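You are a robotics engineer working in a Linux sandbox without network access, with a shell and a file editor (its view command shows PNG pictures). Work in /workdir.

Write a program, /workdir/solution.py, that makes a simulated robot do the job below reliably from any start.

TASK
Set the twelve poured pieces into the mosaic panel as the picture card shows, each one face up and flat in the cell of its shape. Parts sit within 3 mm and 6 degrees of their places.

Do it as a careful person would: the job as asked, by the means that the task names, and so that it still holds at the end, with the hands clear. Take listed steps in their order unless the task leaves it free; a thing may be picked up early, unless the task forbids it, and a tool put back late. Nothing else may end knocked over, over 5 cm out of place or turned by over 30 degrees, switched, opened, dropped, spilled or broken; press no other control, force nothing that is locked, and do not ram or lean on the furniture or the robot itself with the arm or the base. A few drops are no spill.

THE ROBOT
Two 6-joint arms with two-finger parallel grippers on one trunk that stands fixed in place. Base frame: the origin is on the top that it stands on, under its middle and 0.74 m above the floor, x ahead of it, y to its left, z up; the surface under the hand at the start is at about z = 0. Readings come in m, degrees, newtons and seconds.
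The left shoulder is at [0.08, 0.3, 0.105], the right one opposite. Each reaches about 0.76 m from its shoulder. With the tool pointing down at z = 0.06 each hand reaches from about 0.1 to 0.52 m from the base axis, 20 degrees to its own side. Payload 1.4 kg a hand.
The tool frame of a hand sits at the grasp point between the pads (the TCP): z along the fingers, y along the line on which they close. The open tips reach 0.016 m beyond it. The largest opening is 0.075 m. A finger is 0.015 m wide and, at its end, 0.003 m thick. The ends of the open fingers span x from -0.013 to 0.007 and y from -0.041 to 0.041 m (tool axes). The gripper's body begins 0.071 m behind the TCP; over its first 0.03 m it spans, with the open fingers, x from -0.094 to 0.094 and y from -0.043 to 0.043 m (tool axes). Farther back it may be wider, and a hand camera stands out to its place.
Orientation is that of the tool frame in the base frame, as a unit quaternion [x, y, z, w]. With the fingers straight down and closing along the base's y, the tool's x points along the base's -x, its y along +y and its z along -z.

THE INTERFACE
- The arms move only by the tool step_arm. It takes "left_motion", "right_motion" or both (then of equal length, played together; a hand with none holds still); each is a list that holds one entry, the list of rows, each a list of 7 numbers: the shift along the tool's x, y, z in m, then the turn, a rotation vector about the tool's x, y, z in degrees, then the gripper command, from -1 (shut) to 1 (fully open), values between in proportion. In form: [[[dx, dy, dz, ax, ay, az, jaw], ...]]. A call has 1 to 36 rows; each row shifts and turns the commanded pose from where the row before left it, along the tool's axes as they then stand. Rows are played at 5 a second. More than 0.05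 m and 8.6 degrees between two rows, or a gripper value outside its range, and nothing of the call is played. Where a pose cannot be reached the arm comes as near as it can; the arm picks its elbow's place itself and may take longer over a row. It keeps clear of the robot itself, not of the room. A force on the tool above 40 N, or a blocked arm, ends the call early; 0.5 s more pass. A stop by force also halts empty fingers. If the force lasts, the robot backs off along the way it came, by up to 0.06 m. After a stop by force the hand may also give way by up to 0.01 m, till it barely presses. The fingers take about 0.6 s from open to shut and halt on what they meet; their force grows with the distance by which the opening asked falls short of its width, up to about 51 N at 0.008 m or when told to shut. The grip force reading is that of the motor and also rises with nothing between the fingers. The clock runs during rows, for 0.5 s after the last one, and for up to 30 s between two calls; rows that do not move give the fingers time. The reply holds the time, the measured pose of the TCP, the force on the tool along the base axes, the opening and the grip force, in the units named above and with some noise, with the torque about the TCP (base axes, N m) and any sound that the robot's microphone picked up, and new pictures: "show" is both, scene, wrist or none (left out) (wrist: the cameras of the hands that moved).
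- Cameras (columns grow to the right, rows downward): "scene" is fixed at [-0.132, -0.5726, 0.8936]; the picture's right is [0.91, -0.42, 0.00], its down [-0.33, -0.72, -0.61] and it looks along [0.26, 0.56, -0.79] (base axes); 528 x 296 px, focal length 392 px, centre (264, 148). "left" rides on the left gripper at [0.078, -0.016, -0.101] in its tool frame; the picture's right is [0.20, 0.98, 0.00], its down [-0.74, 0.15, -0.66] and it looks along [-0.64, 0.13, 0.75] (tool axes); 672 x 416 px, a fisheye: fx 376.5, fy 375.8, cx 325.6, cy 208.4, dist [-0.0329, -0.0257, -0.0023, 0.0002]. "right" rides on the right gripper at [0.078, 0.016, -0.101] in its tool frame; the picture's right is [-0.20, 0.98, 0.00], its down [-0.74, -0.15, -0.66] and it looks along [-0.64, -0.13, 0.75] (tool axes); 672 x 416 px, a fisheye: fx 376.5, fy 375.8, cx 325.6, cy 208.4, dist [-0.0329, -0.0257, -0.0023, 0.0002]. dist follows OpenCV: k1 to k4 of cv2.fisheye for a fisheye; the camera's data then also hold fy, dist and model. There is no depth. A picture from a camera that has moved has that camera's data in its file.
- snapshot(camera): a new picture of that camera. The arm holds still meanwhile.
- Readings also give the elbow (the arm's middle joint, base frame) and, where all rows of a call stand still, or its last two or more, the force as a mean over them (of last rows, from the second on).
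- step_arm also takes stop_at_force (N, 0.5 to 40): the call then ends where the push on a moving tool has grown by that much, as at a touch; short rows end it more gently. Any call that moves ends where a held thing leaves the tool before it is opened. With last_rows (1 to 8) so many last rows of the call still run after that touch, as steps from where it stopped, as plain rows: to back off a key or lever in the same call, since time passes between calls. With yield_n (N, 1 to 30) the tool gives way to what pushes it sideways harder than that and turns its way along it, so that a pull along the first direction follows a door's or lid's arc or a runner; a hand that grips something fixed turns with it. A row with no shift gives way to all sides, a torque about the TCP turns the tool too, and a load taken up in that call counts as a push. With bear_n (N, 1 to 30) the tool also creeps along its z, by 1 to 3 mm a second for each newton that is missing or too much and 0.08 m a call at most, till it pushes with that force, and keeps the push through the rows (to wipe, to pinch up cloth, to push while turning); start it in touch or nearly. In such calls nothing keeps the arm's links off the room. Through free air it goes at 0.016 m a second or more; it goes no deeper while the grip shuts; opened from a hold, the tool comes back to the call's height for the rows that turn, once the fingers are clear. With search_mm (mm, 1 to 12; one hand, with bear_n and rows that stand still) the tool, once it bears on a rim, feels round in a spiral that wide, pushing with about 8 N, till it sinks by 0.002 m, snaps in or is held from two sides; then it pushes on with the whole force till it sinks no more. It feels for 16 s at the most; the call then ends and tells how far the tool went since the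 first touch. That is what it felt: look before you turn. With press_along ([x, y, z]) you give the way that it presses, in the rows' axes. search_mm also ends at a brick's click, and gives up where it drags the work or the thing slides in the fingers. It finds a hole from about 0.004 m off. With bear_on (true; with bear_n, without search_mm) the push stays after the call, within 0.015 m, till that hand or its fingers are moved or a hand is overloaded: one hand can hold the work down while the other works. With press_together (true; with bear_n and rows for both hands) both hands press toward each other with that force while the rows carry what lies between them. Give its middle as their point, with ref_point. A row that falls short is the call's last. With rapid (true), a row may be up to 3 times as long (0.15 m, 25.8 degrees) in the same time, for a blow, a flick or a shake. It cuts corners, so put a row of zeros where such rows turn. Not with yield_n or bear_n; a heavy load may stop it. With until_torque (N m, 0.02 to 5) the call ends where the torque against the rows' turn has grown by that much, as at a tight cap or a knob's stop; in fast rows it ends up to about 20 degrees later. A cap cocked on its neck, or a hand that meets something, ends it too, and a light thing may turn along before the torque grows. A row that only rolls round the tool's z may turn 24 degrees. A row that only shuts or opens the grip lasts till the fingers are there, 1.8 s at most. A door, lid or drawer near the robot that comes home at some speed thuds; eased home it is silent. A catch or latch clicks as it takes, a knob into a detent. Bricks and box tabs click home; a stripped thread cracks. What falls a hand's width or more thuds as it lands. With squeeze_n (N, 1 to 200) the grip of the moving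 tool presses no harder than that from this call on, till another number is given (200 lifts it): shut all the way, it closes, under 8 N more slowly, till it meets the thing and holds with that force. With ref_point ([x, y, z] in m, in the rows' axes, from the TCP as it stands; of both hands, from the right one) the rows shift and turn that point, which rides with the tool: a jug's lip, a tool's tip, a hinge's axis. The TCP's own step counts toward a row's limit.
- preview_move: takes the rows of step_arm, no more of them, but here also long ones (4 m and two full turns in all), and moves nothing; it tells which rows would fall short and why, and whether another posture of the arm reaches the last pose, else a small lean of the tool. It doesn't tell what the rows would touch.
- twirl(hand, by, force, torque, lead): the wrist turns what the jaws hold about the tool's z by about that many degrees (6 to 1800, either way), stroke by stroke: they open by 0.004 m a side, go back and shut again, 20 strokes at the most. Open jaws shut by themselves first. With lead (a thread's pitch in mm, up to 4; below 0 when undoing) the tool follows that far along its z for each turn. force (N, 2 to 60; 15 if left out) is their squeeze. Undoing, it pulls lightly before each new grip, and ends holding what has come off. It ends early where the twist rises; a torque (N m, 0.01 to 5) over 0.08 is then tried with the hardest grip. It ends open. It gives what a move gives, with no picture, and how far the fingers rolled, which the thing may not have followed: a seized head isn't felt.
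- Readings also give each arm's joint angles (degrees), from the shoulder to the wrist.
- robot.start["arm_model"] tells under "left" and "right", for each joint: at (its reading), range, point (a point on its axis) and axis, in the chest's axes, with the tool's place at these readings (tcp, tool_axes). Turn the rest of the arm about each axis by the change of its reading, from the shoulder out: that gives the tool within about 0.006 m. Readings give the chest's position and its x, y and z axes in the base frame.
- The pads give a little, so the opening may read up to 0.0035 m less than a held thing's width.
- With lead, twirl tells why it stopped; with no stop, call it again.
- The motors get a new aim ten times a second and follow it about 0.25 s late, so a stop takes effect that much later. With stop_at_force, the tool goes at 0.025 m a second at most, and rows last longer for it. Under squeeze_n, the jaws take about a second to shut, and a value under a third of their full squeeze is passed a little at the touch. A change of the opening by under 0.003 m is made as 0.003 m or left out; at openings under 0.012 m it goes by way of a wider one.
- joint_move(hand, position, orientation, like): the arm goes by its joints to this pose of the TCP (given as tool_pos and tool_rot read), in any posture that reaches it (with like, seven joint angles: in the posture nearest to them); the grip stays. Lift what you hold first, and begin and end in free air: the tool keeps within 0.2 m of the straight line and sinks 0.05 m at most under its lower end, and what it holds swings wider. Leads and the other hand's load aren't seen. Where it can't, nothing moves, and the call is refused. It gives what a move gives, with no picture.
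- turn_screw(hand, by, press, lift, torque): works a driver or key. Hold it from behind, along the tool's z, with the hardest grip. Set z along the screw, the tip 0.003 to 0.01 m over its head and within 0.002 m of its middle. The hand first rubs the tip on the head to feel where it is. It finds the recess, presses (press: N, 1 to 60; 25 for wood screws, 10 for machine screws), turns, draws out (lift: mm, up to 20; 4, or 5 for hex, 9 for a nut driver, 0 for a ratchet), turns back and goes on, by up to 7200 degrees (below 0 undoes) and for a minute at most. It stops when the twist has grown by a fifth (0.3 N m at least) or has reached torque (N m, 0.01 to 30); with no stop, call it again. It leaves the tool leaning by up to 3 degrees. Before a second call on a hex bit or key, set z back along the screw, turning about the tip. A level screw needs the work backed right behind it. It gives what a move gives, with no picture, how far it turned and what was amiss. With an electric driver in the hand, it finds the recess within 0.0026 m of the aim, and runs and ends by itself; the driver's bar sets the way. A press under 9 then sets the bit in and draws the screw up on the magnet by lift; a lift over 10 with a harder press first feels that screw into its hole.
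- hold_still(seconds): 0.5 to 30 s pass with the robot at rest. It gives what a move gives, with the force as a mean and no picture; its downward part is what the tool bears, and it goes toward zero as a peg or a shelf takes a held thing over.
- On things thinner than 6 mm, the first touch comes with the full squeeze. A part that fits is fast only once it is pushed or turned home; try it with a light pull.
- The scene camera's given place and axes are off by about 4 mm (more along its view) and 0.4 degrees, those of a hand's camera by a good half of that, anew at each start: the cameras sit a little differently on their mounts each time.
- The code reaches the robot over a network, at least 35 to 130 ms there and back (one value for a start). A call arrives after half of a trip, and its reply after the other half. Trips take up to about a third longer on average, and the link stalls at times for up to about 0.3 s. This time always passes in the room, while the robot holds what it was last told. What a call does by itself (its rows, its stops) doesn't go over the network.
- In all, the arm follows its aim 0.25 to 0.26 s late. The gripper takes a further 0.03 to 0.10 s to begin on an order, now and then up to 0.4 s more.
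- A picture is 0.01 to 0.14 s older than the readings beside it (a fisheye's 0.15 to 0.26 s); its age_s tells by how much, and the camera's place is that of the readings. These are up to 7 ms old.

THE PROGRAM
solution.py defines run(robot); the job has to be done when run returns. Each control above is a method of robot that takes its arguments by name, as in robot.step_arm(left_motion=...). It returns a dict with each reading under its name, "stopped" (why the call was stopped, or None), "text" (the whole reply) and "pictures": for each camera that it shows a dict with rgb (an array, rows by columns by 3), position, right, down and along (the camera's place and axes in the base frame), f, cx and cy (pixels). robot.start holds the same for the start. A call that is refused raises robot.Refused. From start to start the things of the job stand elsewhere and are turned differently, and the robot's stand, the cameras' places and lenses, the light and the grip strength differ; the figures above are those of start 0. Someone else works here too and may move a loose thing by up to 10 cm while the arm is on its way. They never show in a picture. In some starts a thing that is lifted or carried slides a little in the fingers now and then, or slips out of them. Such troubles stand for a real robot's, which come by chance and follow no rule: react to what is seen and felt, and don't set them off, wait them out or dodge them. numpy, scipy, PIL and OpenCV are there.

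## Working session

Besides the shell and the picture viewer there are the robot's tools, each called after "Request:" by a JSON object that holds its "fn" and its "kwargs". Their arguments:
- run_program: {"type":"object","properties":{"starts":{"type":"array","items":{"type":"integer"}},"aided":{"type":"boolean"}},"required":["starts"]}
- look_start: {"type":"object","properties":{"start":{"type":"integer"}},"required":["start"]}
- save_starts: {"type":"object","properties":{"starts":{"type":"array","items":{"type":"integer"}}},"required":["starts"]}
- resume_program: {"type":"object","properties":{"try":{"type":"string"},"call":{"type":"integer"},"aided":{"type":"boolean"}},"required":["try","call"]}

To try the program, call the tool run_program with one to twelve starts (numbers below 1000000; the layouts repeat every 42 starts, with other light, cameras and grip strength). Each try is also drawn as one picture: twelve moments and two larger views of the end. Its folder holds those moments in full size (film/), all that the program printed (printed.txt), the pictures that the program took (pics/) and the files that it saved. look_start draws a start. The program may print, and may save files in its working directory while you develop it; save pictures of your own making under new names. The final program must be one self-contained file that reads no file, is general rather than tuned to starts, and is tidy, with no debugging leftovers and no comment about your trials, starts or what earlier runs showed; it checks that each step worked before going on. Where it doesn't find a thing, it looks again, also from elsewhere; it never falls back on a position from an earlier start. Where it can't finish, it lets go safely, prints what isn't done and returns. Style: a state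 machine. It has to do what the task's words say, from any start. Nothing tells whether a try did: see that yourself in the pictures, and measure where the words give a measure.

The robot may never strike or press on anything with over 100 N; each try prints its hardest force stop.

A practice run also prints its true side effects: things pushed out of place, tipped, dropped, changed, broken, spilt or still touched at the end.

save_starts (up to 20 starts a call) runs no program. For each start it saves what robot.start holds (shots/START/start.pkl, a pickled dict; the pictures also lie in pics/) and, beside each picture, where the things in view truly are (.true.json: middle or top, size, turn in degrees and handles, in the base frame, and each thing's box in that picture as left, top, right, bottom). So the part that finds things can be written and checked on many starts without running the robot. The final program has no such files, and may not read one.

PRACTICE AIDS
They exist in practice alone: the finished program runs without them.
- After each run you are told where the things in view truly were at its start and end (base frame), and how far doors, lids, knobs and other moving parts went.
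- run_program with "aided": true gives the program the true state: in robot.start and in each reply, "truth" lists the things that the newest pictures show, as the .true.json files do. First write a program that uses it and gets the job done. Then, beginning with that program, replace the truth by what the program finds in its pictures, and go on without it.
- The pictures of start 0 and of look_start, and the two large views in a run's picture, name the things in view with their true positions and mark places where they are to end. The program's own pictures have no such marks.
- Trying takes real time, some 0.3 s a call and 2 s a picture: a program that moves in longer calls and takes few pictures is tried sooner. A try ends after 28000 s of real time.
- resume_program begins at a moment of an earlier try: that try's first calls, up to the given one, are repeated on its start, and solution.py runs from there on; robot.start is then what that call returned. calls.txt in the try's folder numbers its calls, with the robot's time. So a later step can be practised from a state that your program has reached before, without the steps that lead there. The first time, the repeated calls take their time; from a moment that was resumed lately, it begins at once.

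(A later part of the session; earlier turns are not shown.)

```bash
cd /workdir; cat src/g_plan.py
```

```text
# ---------------------------------------------------------------- planning

TRAVEL, PRESS, SHOVE = 50 * MM, 4 * MM, 60 * MM
SLIGHT, SHALLOW, DEEP = 5 * MM, 7 * MM, 11.5 * MM
FINGER_FACE = np.array([(x, 0, z) for z in np.arange(0, 16.1, 1)
                        for x in np.linspace(-7.2 - 0.3 * (16 - z), 5.3, 9)]) * MM
FINGERTIPS = np.array([(x, y, 16) for x in (-7.2, 5.3) for y in (-3.2, 3.2)]) * MM
# Balls that the robot keeps off its own body: x, y (on the left hand), z and radius (mm, tool axes).
GUARD_BALLS = np.array([(81, -18, -149, 31), *((-28, y, -83, 56) for y in (-20, 20)),
                        *((-5, y, -27, 26) for y in (-41, 41))]) * MM
# The half sizes of an arm's plinth, and the trunk's middle, radius and height.
PLINTH, TRUNK = np.array([0.032, 0.09, 0.077]), ((0, 0), 0.045, 0.1)
# Up to this x, what is on the table are the robot's own flat mounting plates.
PLATES_END = 0.15


@functools.cache
def hand_balls(gap_mm):
    """Balls that cover the hand at an opening: x, y, z and radius; the last three are the camera."""
    return np.array([*((x, y, -86, 17) for x in (-80, -45, -10) for y in (-29, 29)),
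                     *((x, y * (gap_mm / 2 + 9), -55, 15) for x in (-55, -30, -5) for y in (-1, 1)),
                     *((-15, y * (gap_mm / 2 + 1), -22, 12) for y in (-1, 1)),
                     *((-44, 0, z, 34) for z in (-120, -160, -200)),
                     (30, 0, -110, 28), (78, 0, -101, 30), (80, 0, -140, 28)]) * MM


def body_room(side, shoulder, elbow, tool):
    """How far a hand is from its own upper arm, from the other one and from both their plinths."""
    centres = moved(tool, GUARD_BALLS[:, :3] * (1, side, 1))
    along = np.clip((centres - shoulder) @ (elbow - shoulder) / UPPER_ARM ** 2, 0, 1)
    gaps = [length(centres - shoulder - along[:, None] * (elbow - shoulder)) - 0.04,
            length(centres[:, :2] - arm_base(-side)[:2]) - 0.045,
            length((np.abs(np.abs(centres) - arm_base(1) * (1, 1, 0)) - PLINTH).clip(0))]
    return (np.min(gaps, axis=0) - GUARD_BALLS[:, 3]).min()


def pinches(outline):
    """Ways to pinch an outline: (cost, whether a pad lies flush on a side, frame, width).

    The frame lies midway between the pads and has the tool's axes.
    """
    rim = outline.rim(0.25 * MM)
    flush = [(normal, True) for normal in outline.normals]
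    askew = [(about_z(angle)[:2, 0], False) for angle in np.arange(0, 180, 12) * DEG]
    ways = []
    for closing, on_side in flush + askew:
        sideways = np.array([-closing[1], closing[0]])
        along, across = rim @ closing, rim @ sideways
        side = across[along > along.max() - 0.02 * MM]
        options = []
        for offset in np.arange(-12, 13) * MM:
            core, pad = (along[np.abs(across - offset) < half] for half in (2 * MM, 7 * MM))
            slants = np.array([pad.max() - core.max(), core.min() - pad.min()]) / (5 * MM)
            if slants.max() < 0.3 and np.ptp(core) < OPEN - 9 * MM and (
                    not on_side or side.min() + 5 * MM < offset < side.max() - 5 * MM):
                cost = 4 * slants.sum() + (offset / (11 * MM)) ** 2 + (0 if on_side else 1)
                options.append((cost, offset, (core.max() + core.min()) / 2, np.ptp(core)))
        if options:
            cost, offset, middle, width = min(options)
            yaw = np.arctan2(-closing[0], closing[1])
            ways += [(cost, on_side, lying(*(offset * sideways + middle * closing), yaw + flip) @ pose(DOWN), width)
                     for flip in (0, np.pi)]
    return ways


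class Grasp:
    """The tool's pose in a piece's frame, leaning about the closing line, its tips at a depth."""

    rest = FACE_UP

    def __init__(self, pinch, lean, depth):
        cost, _, frame, self.width = pinch
        face = FINGER_FACE @ about_y(lean).T
        face = face[face[:, 2] > face[:, 2].max() - depth]
        self.tool = frame @ pose(about_y(lean), (-face[:, 0].mean(), 0, depth - THICKNESS - face[:, 2].max()))
        self.cost = cost + (lean / (14 * DEG)) ** 2 + 3 * (depth < SHALLOW)
        self.gap = min(OPEN, self.width + 16 * MM)


class Touch:
    """The tool's pose in a piece's frame, its shut fingers on the face and leaning toward a bearing."""

    gap, rest = 0, FACE_UP

    def __init__(self, bearing, lean, spin):
        rotation = about_z(bearing) @ about_y(-lean) @ about_z(spin) @ DOWN
        tips = FINGERTIPS @ rotation.T
        lowest = tips[tips[:, 2] < tips[:, 2].min() + 0.3 * MM].mean(0)
        self.tool = pose(rotation, about_z(bearing) @ (-12 * MM * (lean > 30 * DEG), 0, THICKNESS) - lowest)
        self.cost = (lean / (35 * DEG)) ** 2


PINCHES = [pinches(shape.outline) for shape in SHAPES]
FINE_GRASPS = [[Grasp(pinch, lean * DEG, SHALLOW) for pinch in ways if pinch[1] for lean in (0, -10, 10, -20)]
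               for ways in PINCHES]
FIRM_GRASPS = [[Grasp(pinch, lean * DEG, DEEP) for pinch in ways for lean in (0, -15, 15, -25, 25, -33, 33, -40)]
               for ways in PINCHES]
LIGHT_GRASPS = [[Grasp(pinch, lean * DEG, depth) for pinch in ways for lean in (0, -15, 15, -30, 30, -40, 40)
                 for depth in (SLIGHT, SHALLOW, DEEP)] for ways in PINCHES]
TOUCHES = [Touch(bearing, lean * DEG, spin * DEG) for bearing in np.arange(36) * 10 * DEG
           for lean, spin in ((0, 0), (20, 0), (33, 0), *itertools.product((40, 46, 52), range(-90, 91, 30)))]


def altered(way, tool, rest):
    """A copy of a grasp or a touch, with another pose of the tool and another rest to leave the piece in."""
    way = copy.copy(way)
    way.tool, way.rest = tool, rest
    return way


@functools.cache
def from_behind(way, rest=FACE_DOWN):
    return altered(way, pose(np.diag([1, 1, -1]), (0, 0, THICKNESS)) @ way.tool @ np.diag([1, -1, 1, 1]), rest)


@functools.cache
def turning_grasps(piece):
    """Grasps from behind that lean so far that the piece can be stood on a side."""
    def clears_table(grasp, rest):
        balls = hand_balls(round(grasp.gap / MM))
        return (moved(SHAPES[piece].rests[rest] @ grasp.tool, balls[:, :3])[:, 2] - balls[:, 3]).min() > 7 * MM

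    grasps = [from_behind(Grasp(pinch, lean * DEG, DEEP - MM), rest) for pinch in PINCHES[piece]
              for lean in (-41, -36, 36, 41) for rest in range(2, len(SHAPES[piece].rests))]
    return cheapest(grasp for grasp in grasps if clears_table(grasp, FACE_DOWN) and clears_table(grasp, grasp.rest))


@functools.cache
def shoves(piece, rest):
    """Touches that begin in the air before the face of a piece that stands on a side."""
    level = SHAPES[piece].rests[rest]
    start = shift(SHOVE * 0.6, 0, 0.85 * SHAPES[piece].solid.top(level, np.zeros(3)) + PRESS - THICKNESS)
    return [altered(touch, inverse(level) @ start @ touch.tool, rest) for touch in TOUCHES]


Plan = collections.namedtuple("Plan", "cost piece side grasp spot")


def cheapest(plans):
    return sorted((plan for plan in plans if plan.cost < np.inf), key=lambda plan: plan.cost)


class Planner:
    """Rates postures and finds ways between them that keep clear of what stands about.

    A plan takes a piece, by a grasp or a touch, to a spot or, where that is None, into its cell.
    """

    def __init__(self, world):
        self.world = world
        self.barred = collections.defaultdict(list)

    def bar(self, plan):
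        """Rules out a hand's way of taking a piece from where that now lies."""
        self.barred[plan.piece].append((plan.side, plan.grasp, self.world.place(plan.piece)))

    def bars(self, piece, place, applies):
        """How many of the (side, way) pairs that are ruled out for a piece at a place meet a condition."""
        return sum(applies(side, way) and not apart(at, place, 0.012, 15 * DEG) for side, way, at in self.barred[piece])

    def failures(self, piece, kind):
        return self.bars(piece, self.world.place(piece), lambda _, way: isinstance(way, kind))

    def table_room(self, points, but=None):
        """How far points are, in plan view, from the panel, the pieces and where pieces went astray."""
        world, points = self.world, at_height(points[..., :2], THICKNESS / 2)
        gaps = [BOARD.outside(moved(inverse(world.place(PANEL)), points))]
        for piece in (world.loose() | world.askew | world.fallen) - {but}:
            place = world.place(piece)
            away = length(points[..., :2] - place[:2, 3])
            if piece not in world.loose():
                gaps.append(away - 0.035)
            elif away.min() < 0.12:
                gaps.append(SHAPES[piece].solid.outside(moved(inverse(place), points)))
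        return np.min(gaps, axis=0)

    def is_vacant(self, piece, spot):
        """Whether a piece can lie at a spot of the table without touching the panel or another."""
        return self.table_room(moved(spot, SHAPES[piece].solid.edges[:, 0]), piece).min() > 2 * MM

    def free_room(self, points, piece):
        """How far points of the table are from everything but a piece."""
        return np.minimum(self.table_room(points, piece), self.world.clutter_room(points))

    def clearance(self, side, joints, gap):
        """The least room round the hand and the forearm."""
        (shoulder, elbow, bend, wrist), tool = skeleton(side, joints)
        balls = hand_balls(round(gap / MM))
        hand = moved(self.world.belief.tool(side, joints), balls[:, :3])
        centres = np.concatenate([hand, [elbow, (elbow + bend) / 2, bend, wrist]])
        radii = np.r_[balls[:, 3], [0.04] * 4]
        floor = np.full(len(centres), 0.004)
        low = centres[:, 2] - radii < 0.06
        if low.any():
            clutter_height = np.where((centres[low, 0] > PLATES_END) & (radii[low] > 0.013), 0.04, 0.01)
            floor[low] += np.maximum(0.016 * (self.table_room(centres[low]) < radii[low]),
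                                     clutter_height * (self.world.clutter_room(centres[low]) < radii[low]))
        posts = [TRUNK] + [(at, BOTTLE_RADIUS + 10 * MM, BOTTLE_HEIGHT) for at in self.world.bottles]
        gaps = [np.maximum(length(centres[:, :2] - at) - radius, centres[:, 2] - top) for at, radius, top in posts]
        if CARD in self.world.belief.known:
            gaps.append(CARD_SOLID.outside(moved(inverse(self.world.place(CARD)), centres)) - 4 * MM)
        return min((np.min([centres[:, 2] - floor, *gaps], axis=0) - radii).min(),
                   body_room(side, shoulder, elbow, tool) - 5 * MM)

    def rate(self, side, tool, gap):
        """What it costs to work at a pose and to rise from it; infinite where that can't be."""
        joints = [self.world.belief.joints(side, raised(tool, by)) for by in (0, max(0.02, TRAVEL + 0.02 - tool[2, 3]))]
        spare = min(map(slack, joints))
        room = min(self.clearance(side, posture, gap) for posture in joints) if spare > 3 * DEG else -1
        if room < 0:
            return np.inf
        return 3 * ramp(-spare, -16 * DEG, -3 * DEG) ** 2 + 4 * ramp(-room, -0.02, 0) ** 2

    def pick_cost(self, side, piece, grasp, place):
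        """The cost of having the fingers round or on a piece at a place."""
        if self.bars(piece, place, lambda *way: way == (side, grasp)):
            return np.inf
        tool = place @ grasp.tool
        cost = self.rate(side, tool, grasp.gap)
        if cost == np.inf or isinstance(grasp, Touch):
            return cost
        tips = moved(tool, np.array([(x, way * y, TIP) for x in (-0.009, 0, 0.006) for way in (-1, 1)
                                     for y in (grasp.width / 2 + 2 * MM, grasp.gap / 2 + 3 * MM)]))
        if piece in self.world.askew and np.allclose(place, self.world.place(piece)):
            room = (tips[:, 2] - self.world.heights(tips, piece)).min()
            return cost + 6 * ramp(-room, -4 * MM, 0) ** 2 if room > 0 else np.inf
        return (cost + 8 * ramp(-self.table_room(tips, piece).min(), -0.01, 0.002) ** 2
                + 2.5 * ramp(-self.world.clutter_room(tips).min(), -0.02, 0))

    def cost_at(self, plan, place):
        """A plan's cost together with that of taking or leaving its piece at a place."""
        return plan.cost + self.pick_cost(plan.side, plan.piece, plan.grasp, place)

    def picks(self, piece, grasps, place):
        """The best few ways for either hand to get hold of a piece at a place."""
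        picks = cheapest(Plan(0.5 * grasp.cost + self.pick_cost(side, piece, grasp, place), piece, side, grasp, None)
                         for grasp in grasps for side in SIDES.values())
        return cheapest(plan for side in SIDES.values() for plan in [pick for pick in picks if pick.side == side][:4])

    def leading_to(self, spot, picks, extra=0.0):
        """Those of some picks with which the piece can be left at a spot, as plans."""
        return cheapest(pick._replace(cost=self.cost_at(pick, spot) + extra, spot=spot) for pick in picks)

    def set_costs(self, piece):
        """Plans with the cost of setting a piece; it is least with the camera facing the panel's middle."""
        plans = []
        for side, grasp in itertools.product(SIDES.values(), FINE_GRASPS[piece]):
            tool = SHAPES[piece].seat @ grasp.tool
            facing_out = ramp(-tool[:2, 0] @ tool[:2, 3], -0.03, 0.08)
            cost = grasp.cost + self.rate(side, self.world.place(PANEL) @ tool, grasp.gap) + 1.5 * facing_out
            plans.append(Plan(cost, piece, side, grasp, None))
        return cheapest(plans)

    def transfers(self, piece):
        """Plans that take a piece right into its cell, if it lies face up and nothing covers that."""
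        world = self.world
        cell = moved(world.seat(piece), at_height(SHAPES[piece].outline.fill(5 * MM, 2 * MM), 0))
        if world.rest(piece) != FACE_UP or world.heights(cell, piece).max() > RIB_TOP:
            return []
        return cheapest(plan._replace(cost=self.cost_at(plan, world.place(piece))) for plan in self.set_costs(piece))

    def free_spots(self, piece):
        """Free places on the table within easy reach, each with a cost for the want of room."""
        points = at_height(lattice(np.arange(0.14, 0.47, 0.02), np.arange(-0.4, 0.41, 0.02)).reshape(-1, 2), 0)
        room = self.free_room(points, piece)
        spots = []
        for k in np.argsort(-room):
            if room[k] > 0.043 and all(length(points[k, :2] - other) > 0.055 for _, other in spots):
                spots.append((3 * ramp(-room[k], -0.07, -0.043), points[k, :2]))
        return spots

    def lay_downs(self, piece, picks, start):
        """Plans that lay a piece, held in one of some ways, where it can be taken better."""
        onward = {FACE_UP: self.set_costs(piece)[:8],
                  FACE_DOWN: [Plan(25, piece, side, grasp, None)
                              for side in SIDES.values() for grasp in turning_grasps(piece)[:12]]}
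        rests, plans = {pick.grasp.rest for pick in picks}, []
        for rest, (crowding, point), yaw in itertools.product(rests, self.free_spots(piece), YAWS[::4]):
            spot = lying(*point, yaw) @ SHAPES[piece].rests[rest]
            way = length(point - start[:2, 3]) + length(point - self.world.place(PANEL)[:2, 3])
            suited = [pick for pick in picks if pick.grasp.rest == rest]
            for first in self.leading_to(spot, suited, crowding + 2 * way + 2)[:1]:
                if rest in onward:
                    then = min([20 + 25 * rest + 30 * way] + [self.cost_at(plan, spot) for plan in onward[rest]])
                else:
                    then = 3 * crowding
                plans.append(first._replace(cost=first.cost + then))
        return cheapest(plans)

    def relocations(self, piece):
        """Plans that lay a piece elsewhere; one that is face down is stood on a side, and from there tipped over."""
        place, rest = self.world.place(piece), self.world.rest(piece)
        grasps = (LIGHT_GRASPS if piece in self.world.askew else FIRM_GRASPS)[piece]
        if rest == FACE_DOWN:
            return (self.lay_downs(piece, self.picks(piece, turning_grasps(piece), place), place)
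                    or self.lay_downs(piece, self.picks(piece, map(from_behind, grasps), place), place))
        plans = self.lay_downs(piece, self.picks(piece, grasps, place), place)
        if rest != FACE_UP:
            spot = shift(*-SHOVE * unit(place[:2, 2])) @ place
            room = self.free_room(spread(place[:3, 3], spot[:3, 3], 0.01)[2:], piece).min()
            plans += self.leading_to(spot, self.picks(piece, shoves(piece, rest), place), 25 * ramp(-room, -0.02, 0))
        return cheapest(plans)

    def drags(self, piece):
        """Plans that slide a piece under the fingertips to where it can be taken."""
        place, rest, loose = self.world.place(piece), self.world.rest(piece), piece in self.world.loose()
        touches, grasps = ([from_behind(way) if rest == FACE_DOWN else way for way in ways]
                           for ways in (TOUCHES, FIRM_GRASPS[piece][::3]))
        touches, plans = self.picks(piece, touches, place), []
        for yaw in YAWS[::3] if touches and rest <= FACE_DOWN else []:
            spot = shift(*about_z(yaw)[:2, 0] * (0.08 if loose else 0.025)) @ place
            room = self.free_room(spread(place[:3, 3], spot[:3, 3], 0.01)[3:], piece).min() if loose else 1
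            for first in self.leading_to(spot, touches, 10 + 45 * rest + 15 * ramp(-room, -0.04, -0.015))[:1]:
                then = min([20] + [pick.cost for pick in self.picks(piece, grasps, spot)])
                plans.append(first._replace(cost=first.cost + then))
        return cheapest(plans)

    def rubs(self, piece):
        """Plans that slide a piece home which rests on the ribs round its cell."""
        if not self.world.near_seat(piece) or self.failures(piece, Touch) >= 2 + 2 * self.failures(piece, Grasp):
            return []
        return self.leading_to(self.world.seat(piece), self.picks(piece, TOUCHES, self.world.place(piece)))

    def route(self, side, start, end, gap):
        """Postures along a level way from one to another, drawn in or raised if need be."""
        def tucked(joints, radius, rise):
            tool = tool_at(side, joints)
            out = tool[:2, 3] - arm_base(side)[:2]
            return joints_for(side, shift(*(unit(out) * (radius - length(out))), rise) @ tool)

        def leg(a, b):
            count = int(np.abs(b - a).max() / (7.5 * DEG)) + 1
            low, high = tool_at(side, a)[2, 3], tool_at(side, b)[2, 3]
            for part in np.arange(1, count + 1) / count:
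                between = a + (b - a) * part
                tool = tool_at(side, between)
                level = joints_for(side, raised(tool, max(0, low + (high - low) * part - tool[2, 3])))
                yield level if slack(level) > 2.5 * DEG else between

        def spare_room(joints):
            """The room beyond what is wanted, which is less only near a tight end of the way."""
            if slack(joints) < min(2 * DEG, slack(start), slack(end)) - 0.1 * DEG:
                return -1
            here = tool_at(side, joints)[:3, 3]
            wanted = min(0.035, *(room + 0.2 * length(here - at) for room, at in ends))
            return self.clearance(side, joints, gap) - wanted

        ends = [(self.clearance(side, joints, gap), tool_at(side, joints)[:3, 3]) for joints in (start, end)]
        ways = []
        for radius, rise in ((None, 0), (0.38, 0), (0.3, 0), (0.24, 0.04), (0.24, 0.12)):
            stops = [start, *([tucked(start, radius, rise), tucked(end, radius, rise)] if radius else []), end]
            way = [joints for a, b in zip(stops, stops[1:]) for joints in leg(a, b)]
            ways.append((min(map(spare_room, way)), way))
            if ways[-1][0] > -4 * MM:
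                break
        return max(ways, key=lambda option: option[0])[1]
```

```bash
cd /workdir; cat src/f_world.py
```

```text
# ---------------------------------------------------------------- following the things by sight

def piece_outline(view, piece, bodies=(), rest=np.eye(4)):
    """The outline of a piece's paint and of its bare back, in the level frame of one of its rests.

    A side that is seen at a grazing angle mirrors the table, so its upper edge counts as well.
    """
    own = SHAPES[piece].solid.edges
    edges = own @ rest[:3, :3].T + np.eye(4, 1) * rest[:3, 3]
    ranks = np.where(own[:, 2:, 2] < -0.99, 1, 2)
    upper = (own[:, 2, 2] > 0.5) & (np.abs(own[:, 3, 2]) < 0.01)

    def outline(frame):
        facing = (unit(view.eye(frame) - edges[:, :1]) * edges[:, 2:]).sum(2)
        left, right = (ranks * (facing > 0)).T
        sheen = upper & (facing > 0).all(1) & (facing[:, 1] < 0.3)
        keep = (left > right) | sheen
        keep[keep] = view.shows(moved(frame, edges[keep, 0]), bodies)
        return edges[keep, :2], np.where(sheen, SHEEN, np.where(left == 2, VIVID, BARE))[keep]
    return outline


def lid_outline(view, piece, bodies):
    """The outline of a piece's face, which is all that shows of it among its neighbours."""
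    def outline(frame):
        edges = contour(SHAPES[piece].lid.edges, view.eye(frame))
        edges = edges[view.shows(moved(frame, edges[:, 0]), bodies)]
        return edges, np.full(len(edges), LIT)
    return outline


def panel_outline(view, seats, bodies):
    """The outlines of the ribs, the board and the faces of the seated pieces, given as (shape, pose) pairs."""
    def outline(frame):
        eye = view.eye(frame)
        board = contour(BOARD_SOLID.edges, eye)
        parts = [(contour(RIB_EDGES, eye), GOLD), (board[~RIB_FIELD_SOLID.hides(eye, board[:, 0])], DARK)]
        parts += [(contour(shape.lid.edges, view.eye(frame @ seat)) @ seat[:3, :3].T + np.eye(2, 1) * seat[:3, 3], LIT)
                  for shape, seat in seats]
        edges = np.concatenate([part for part, _ in parts])
        kinds = np.concatenate([np.full(len(part), kind) for part, kind in parts])
        shown = view.shows(moved(frame, edges[:, 0]), bodies + [(shape.core, frame @ seat) for shape, seat in seats])
        return edges[shown], kinds[shown]
    return outline


def card_outline(view, bodies):
    """The gold lines of the card's picture."""
    def outline(frame):
        edges = CARD_EDGES[view.shows(moved(frame, CARD_EDGES[:, 0]), bodies)]
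        return edges, np.full(len(edges), GOLD)
    return outline


def finger_outline(view):
    edges = finger_contour(view.opening)

    def outline(frame):
        shown = view.frames(view.pixels(moved(frame, edges[:, 0])))
        return edges[shown], np.full(shown.sum(), DARK)
    return outline


def best_fit(view, outline, guess, doubt, enough=0.8):
    """Fits an outline from ever farther starts round a guess, till one fit is good enough."""
    gap = length(view.eye(guess)) / 18
    span = min(3, int(2 * np.sqrt(doubt[0, 0] + doubt[1, 1]) / gap))
    best = None
    for x, y in sorted(itertools.product(range(-span, span + 1), repeat=2), key=lambda start: np.hypot(*start)):
        fit = Fit(view, outline, guess, doubt, WIDE, guess @ shift(x * gap, y * gap))
        if best is None or fit.merit() > best.merit():
            best = fit
        if best.merit() > enough:
            break
    return best


def calibrate(views):
    """Corrects the place of a camera on its hand by the open fingers in its views."""
    fits = [Fit(view, finger_outline(view), np.eye(4), doubt_of(2.5, 3, 0.25, 0.25), WIDE) for view in views]
    best = max(fits, key=Fit.merit)
    if best.support > 0.75:
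        views[0].arm.camera = inverse(best.pose) @ views[0].arm.camera
    note("camera", views[0].arm.hand, views[0].arm.camera, [fit.support for fit in fits], best.pose[:3, 3])  #D
    return best.support > 0.75


class Load:
    """A piece in the fingers. Its marbling tells whether it has slid since the last look."""

    SLIDES = [shift(x * MM, 0, TIP + z * MM) @ pose(about_y(tilt * DEG)) @ shift(z=-TIP)
              for x in np.arange(-8, 8.1, 0.8) for z in range(-2, 8, 2) for tilt in range(-20, 21, 5)]

    def __init__(self, piece, in_hand, origin):
        self.piece, self.in_hand, self.origin = piece, in_hand, origin
        self.setbacks = 0
        self.points = self.marbling = None

    def remember(self, view, in_hand):
        points = at_height(SHAPES[self.piece].outline.fill(1.5 * MM, 2.5 * MM), THICKNESS)
        self.in_hand, self.points = in_hand, points[view.shows(moved(in_hand, points))]
        self.marbling = view.pattern(moved(in_hand, self.points)) if view.eye(in_hand)[2] > 0.03 else None

    def match(self, view, in_hand):
        return view.pattern(moved(in_hand, self.points)) @ self.marbling

    def measure(self, view):
        """Finds the piece by its outline alone; False if it doesn't show."""
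        outline = piece_outline(view, self.piece)
        fit = best_fit(view, outline, self.in_hand, doubt_of(2, 1.5, 1.2, 6))
        if fit.support < 0.85:
            slid = best_fit(view, outline, self.in_hand, doubt_of(5, 4, 12, 12))
            fit = slid if slid.support > fit.support + 0.12 else fit
        note("fit", view, "held", fit)  #D
        if fit.support > 0.75:
            self.remember(view, fit.pose)
        return fit.support > 0.75

    def follow(self, view):
        """Keeps the pose in the hand unless another suits both outline and marbling clearly better."""
        if self.marbling is None:
            return self.measure(view)
        outline = piece_outline(view, self.piece)
        still = Fit(view, outline, self.in_hand, doubt_of(0.02, 0.02, 0.02, 0.02), (2,))
        unmoved = self.match(view, self.in_hand)
        options = [(still.support + unmoved + 0.12, still)]
        if unmoved < 0.95:
            starts = sorted((slide @ self.in_hand for slide in self.SLIDES), key=lambda start: -self.match(view, start))
            fits = [Fit(view, outline, start, doubt_of(1, 1, 2, 2), (5, 3, 2)) for start in starts[:5]]
            fits.append(best_fit(view, outline, self.in_hand, doubt_of(4, 3, 10, 8)))
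            matches = [self.match(view, fit.pose) for fit in fits]
            options += [(fit.support + match, fit) for fit, match in zip(fits, matches) if match > unmoved]
        score, best = max(options, key=lambda option: option[0])
        note("fit", view, "held", best)  #D
        if best is not still or score < 1.4: say("  slid %.2f -> %.2f" % (options[0][0], score), step_between(self.in_hand, best.pose) / UNITS)  #D
        if score < 1.15:
            return self.measure(view)
        self.remember(view, self.in_hand if best is still else best.pose)
        return True


class World:
    """What the cameras have made out: the panel, the pieces on and off it, and what is in the way.

    A piece is held, loose in one of its rests on the table, seated in its cell, askew on or against
    something, or missing. The offset of a loose piece is its rest, that of the others their pose in
    the panel's frame. Of the missing ones, those that fell may lie anyhow.
    """

    def __init__(self):
        self.belief = Belief()
        self.seated, self.askew, self.confirmed, self.fallen = set(), set(), set(), set()
        self.offsets = collections.defaultdict(lambda: np.eye(4))
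        self.load = None
        self.bottles = []
        self.free_room = np.ones(TABLE.shape[:2], np.float32)

    def loose(self):
        return self.belief.known & PIECES

    def located(self):
        return self.loose() | self.seated | self.askew

    def held(self):
        return {self.load.piece} if self.load else set()

    def missing(self):
        return PIECES - self.located() - self.held() | {PANEL, CARD} - self.belief.known

    def forget(self, thing):
        for kind in (self.belief.known, self.seated, self.askew, self.confirmed, self.fallen):
            kind.discard(thing)
        self.offsets.pop(thing, None)

    def lose(self, piece, place):
        """Notes that a piece has gone astray near a place."""
        self.belief.enter(piece, place)
        self.forget(piece)
        self.fallen.add(piece)

    def lies_on_table(self, piece, place):
        """Whether a piece at a pose is about in one of its rests, with nothing else under it."""
        shape = SHAPES[piece]
        level = place @ inverse(shape.rests[shape.rest_nearest(place)])
        core = moved(place, at_height(shape.outline.inset(4 * MM).rim(4 * MM), THICKNESS / 2))
        return tilt_of(level) < 11 * DEG and not self.heights(core, piece).any()

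    def put(self, piece, place, doubt=0.006):
        """Takes a piece to be at a pose."""
        self.forget(piece)
        rest = SHAPES[piece].rests[SHAPES[piece].rest_nearest(place)]
        if self.lies_on_table(piece, place) or PANEL in self.missing():
            self.belief.enter(piece, place @ inverse(rest), doubt)
            self.offsets[piece] = rest
        else:
            self.askew.add(piece)
            self.offsets[piece] = inverse(self.place(PANEL)) @ place

    def place(self, thing):
        return self.belief.place(PANEL if thing in self.seated | self.askew else thing) @ self.offsets[thing]

    def seat(self, piece):
        return self.place(PANEL) @ SHAPES[piece].seat

    def rest(self, piece):
        return SHAPES[piece].rest_nearest(self.place(piece))

    def tool(self, posture):
        """The true pose of the tool of an arm, or of a view."""
        return self.belief.tool(posture.side, posture.joints)

    def to_tool(self, posture):
        return inverse(self.tool(posture))

    def heights(self, points, but=None):
        """How high the table, or what lies on it, is at points."""
        local = moved(inverse(self.place(PANEL)), points)
        on_rib = np.abs(np.min([shape.cell.outside(local) for shape in SHAPES], 0)) < 1.3 * MM
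        panel = np.where(on_rib, RIB_TOP, FLOOR * (BOARD.outside(local) < 0)) * (PANEL in self.belief.known)
        pieces = [SHAPES[piece].solid.top(self.place(piece), points) for piece in self.located() - {but}]
        return np.max([panel, *pieces], 0)

    def ceiling(self):
        """The height that no piece reaches beyond."""
        tops = [moved(self.place(piece), SHAPES[piece].solid.corners)[:, 2].max() for piece in self.located()]
        return max([0.06 if self.fallen else FLOOR + THICKNESS] + tops)

    def bodies(self, view, things):
        """Those of some things that can hide something in a view, and the held piece, as it sees them."""
        to_tool = self.to_tool(view)
        bodies = [(SHAPES[piece].solid, to_tool @ self.place(piece)) for piece in things & PIECES]
        bodies = [(solid, frame) for solid, frame in bodies if view.frames(view.pixels(frame[:3, 3]), -80)]
        bodies += [(solid, to_tool @ self.place(thing)) for thing, solid in ((PANEL, BOARD_SOLID), (CARD, CARD_SOLID))
                   if thing in things & self.belief.known]
        return bodies + [(SHAPES[piece].solid, self.load.in_hand) for piece in self.held()]

    def outline(self, view, thing):
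        """The outline of the panel, the card or a loose piece."""
        if thing == PANEL:
            seats = [(SHAPES[piece], self.offsets[piece]) for piece in self.seated]
            return panel_outline(view, seats, self.bodies(view, self.located() - self.seated))
        if thing == CARD:
            return card_outline(view, self.bodies(view, set()))
        return piece_outline(view, thing, self.bodies(view, self.located() - {thing} | {PANEL}), self.offsets[thing])

    def track(self, view, thing):
        """Looks for a thing where it is expected: True if it is there, None if it is out of sight."""
        if thing in self.askew:
            return self.track_askew(view, thing)
        outline, guess = self.outline(view, thing), self.to_tool(view) @ self.belief.place(thing)
        in_sight = len(outline(guess)[0]) >= (50 if thing in PIECES else 120)
        if not in_sight or thing != CARD and not view.looks_down_on(guess):
            return None
        doubt = 4 * self.belief.doubt(view.side, thing) + (thing == CARD) * Belief.CARD_FIT_DOUBT
        fit = best_fit(view, outline, guess, doubt)
        note("fit", view, thing, fit)  #D
        if thing in PIECES and likeness(view, thing, fit.pose @ self.offsets[thing]) < 0.35:
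            return False
        return fit.merit() > 0.62 and self.belief.update(view.side, thing, fit.pose, fit.information)

    def track_askew(self, view, piece):
        shape, places = SHAPES[piece], [self.place(piece)]
        if self.near_seat(piece):
            places += [self.seat(piece) @ perch for perch in shape.perches]
        fit = max((self.fit_astray(view, piece, place) for place in places), key=Fit.merit)
        if fit.merit() > 0.65:
            self.put(piece, self.tool(view) @ fit.pose)
        return fit.merit() > 0.65

    def near_seat(self, piece):
        return piece in self.askew and not apart(raised(self.seat(piece), 4 * MM), self.place(piece), 0.013, 25 * DEG)

    def fit_astray(self, view, piece, place):
        """Fits a piece that lies anyhow; the fit has no support if its colours are wrong or it can't lie so."""
        shape, bodies = SHAPES[piece], self.bodies(view, self.located() - {piece} | {PANEL})
        among_others = place[2, 2] > 0.8 and place[2, 3] > FLOOR
        outline = (lid_outline if among_others else piece_outline)(view, piece, bodies)
        fit = best_fit(view, outline, self.to_tool(view) @ place, doubt_of(3, 3, 5, 5), 0.85)
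        points = moved(self.tool(view) @ fit.pose, shape.solid.edges[:, 0] * (0.9, 0.9, 1))
        gap = (points[:, 2] - self.heights(points, piece)).min()
        note("fit", view, ("askew", piece, gap, likeness(view, piece, fit.pose, bodies)), fit)  #D
        fit.support *= -9 * MM < gap < 5 * MM and likeness(view, piece, fit.pose, bodies) > 0.55
        return fit

    def confirm(self, view, piece):
        """Whether a piece shows flat in its cell, and not rather perched on a rib."""
        shape, to_panel = SHAPES[piece], inverse(self.place(PANEL)) @ self.tool(view)
        seat = inverse(to_panel) @ shape.seat
        outline = lid_outline(view, piece, self.bodies(view, self.located() - {piece}))
        if len(outline(seat)[0]) < 0.65 * len(shape.outline.rim(2.9 * MM)):
            return False
        fit = Fit(view, outline, seat, doubt_of(0.5, 0.15, 0.2, 0.8), (4, 3, 2))
        note("fit", view, ("seat", piece), fit)  #D
        if fit.support < 0.75 or likeness(view, piece, fit.pose) < 0.45:
            return False
        for perch in shape.perches if fit.support < 0.92 else []:
            rival = Fit(view, outline, seat @ perch, doubt_of(1.2, 0.7, 2, 2), (7, 5, 3, 2))
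            if rival.support > fit.support and shape.misfit(to_panel @ rival.pose)[1] > 4 * MM:
                return False
        self.forget(piece)
        self.offsets[piece] = levelled(to_panel @ fit.pose, FLOOR)
        self.seated.add(piece)
        self.confirmed.add(piece)
        return True

    def adopt(self, view, thing, guesses):
        """Takes the panel or the card to stand at the best of some places, if its outline bears that out."""
        fit = max((best_fit(view, self.outline(view, thing), self.to_tool(view) @ place, doubt_of(9, 6, 3, 6))
                   for place in guesses), key=Fit.merit)
        note("fit", view, ("find", thing), fit)  #D
        found = self.tool(view) @ fit.pose
        sure = fit.support > 0.72 and fit.count > 200 and abs(found[2, 3]) < 0.03 and tilt_of(found) < 10 * DEG
        if sure:
            self.belief.enter(thing, found, 0.006)
        return sure

    def find_panel(self, views):
        """Seeks the panel anywhere on the table that the views look down on."""
        guesses = [(score, view, place) for view in views for score, place in panel_guesses(view, self.to_tool(view))
                   if view.looks_down_on(self.to_tool(view) @ place)]
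        return any(self.adopt(view, PANEL, [place, place @ lying(0, 0, np.pi)])
                   for _, view, place in sorted(guesses, key=lambda guess: -guess[0])[:8])

    def find_card(self, views):
        place = card_guess([(view, self.to_tool(view)) for view in views])
        return any(self.adopt(view, CARD, [place]) for view in views)

    def sightings(self, view, sought):
        """(quality, piece, view, place) for those of some pieces that a view shows face up."""
        to_tool = self.to_tool(view)
        bodies = self.bodies(view, self.located() - sought | {CARD})
        for piece, place in itertools.chain(*piece_guesses(view, to_tool, bodies)):
            if piece not in sought or piece in self.loose() and length((place - self.place(piece))[:2, 3]) > 0.15:
                continue
            fit = Fit(view, piece_outline(view, piece, bodies), to_tool @ place, doubt_of(6, 6, 3, 8), (12, 8, 5, 3, 2))
            quality = fit.support * likeness(view, piece, fit.pose, bodies) * ramp(fit.count, -150, 100)
            if quality > 0.68:
                note("fit", view, ("spot", piece), fit)  #D
                yield quality - 0.2 * length(view.eye(fit.pose)), piece, view, self.tool(view) @ fit.pose

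    def find_pieces(self, views):
        """Spots the pieces that lie face up, and takes up those that were missing or have been moved."""
        sought = self.missing() | {piece for piece in self.loose() if self.rest(piece) == FACE_UP}
        sightings = [sighting for view in views for sighting in self.sightings(view, sought)]
        taken = {}
        for _, piece, view, place in sorted(sightings, key=lambda sighting: -sighting[0]):
            if piece in taken or any(length((place - other)[:2, 3]) < 0.035 for other in taken.values()):
                continue
            if self.lies_on_table(piece, place):
                taken[piece] = place
                if piece not in self.loose() or apart(self.place(piece), levelled(place), 0.012, 12 * DEG):
                    self.put(piece, place)
            elif piece in self.fallen and self.find_fallen([view], piece, place[:2, 3]):
                taken[piece] = place

    def find_fallen(self, views, piece, middle):
        """Seeks a piece in any pose round a point, in all of some views at once."""
        maps = [Leftovers(view, self.to_tool(view), middle, self.place(PANEL), self.bodies(view, self.seated),
                          self.bodies(view, self.located() - self.seated | {CARD})) for view in views]
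        options = []
        for rating, place in fallen_guesses(maps, piece, middle, self.heights)[:3]:
            fits = [(self.fit_astray(view, piece, place), view) for view in views]
            fit, view = max(fits, key=lambda pair: pair[0].merit() - length(pair[1].eye(pair[0].pose)))
            say("  guess %.2f" % rating, SHAPES[piece].rest_nearest(place), place[:3, 3] * 1000, [round(float(fit.merit()), 2) for fit, _ in fits])  #D
            if rating > 0.1 and fit.merit() > 0.65:
                options.append((rating + 3 * fit.merit(), self.tool(view) @ fit.pose))
        if options:
            self.put(piece, max(options, key=lambda option: option[0])[1])
        return bool(options)

    def take_in(self, views):
        """Brings everything up to date that some views show, and tells which things were seen."""
        def track_all(things):
            outcomes = collections.defaultdict(set)
            for view in views:
                self.belief.arm_at(view.side, view.joints)
                for thing in things:
                    outcomes[self.track(view, thing)].add(thing)
            return outcomes

        seen = set()
        for thing, find in ((PANEL, self.find_panel), (CARD, self.find_card)):
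            outcomes = track_all(self.belief.known & {thing})
            if not outcomes[True] and not outcomes[None] - outcomes[False] and find(views):
                outcomes = track_all([thing])
            seen |= outcomes[True]
        if PANEL in seen:
            seen |= {piece for piece in self.fallen | self.askew if self.confirm(views[-1], piece)}
        sought = {piece: self.place(piece) for piece in self.fallen}
        self.find_pieces(views)
        seen |= track_all(self.loose() | self.askew)[True]
        for piece in sought.keys() - seen:
            self.lose(piece, sought[piece])
        return seen

    def find_obstacles(self, views):
        looks = [(view, self.to_tool(view)) for view in views]
        self.bottles, clutter = find_bottles(looks, self.place(CARD)), find_clutter(looks)
        for thing in self.belief.known - {CARD}:
            outline = BOARD if thing == PANEL else SHAPES[thing].outline
            clutter &= outline.outside(moved(inverse(self.place(thing)), at_height(TABLE, 0))) > 0.022
        clutter = cv2.morphologyEx(clutter.astype(np.uint8), cv2.MORPH_OPEN, np.ones((3, 3), np.uint8))
        self.free_room = cv2.distanceTransform(1 - clutter, cv2.DIST_L2, 3) * np.float32(GRID)
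        note("obstacles", self.place(CARD), self.bottles, clutter)  #D

    def clutter_room(self, points):
        """How far points of the table are from low things that are no part of the job."""
        cells = np.round((points[..., :2] - TABLE[0, 0]) / GRID).astype(int).clip(0, np.array(TABLE.shape[:2]) - 1)
        return self.free_room[cells[..., 0], cells[..., 1]]
```

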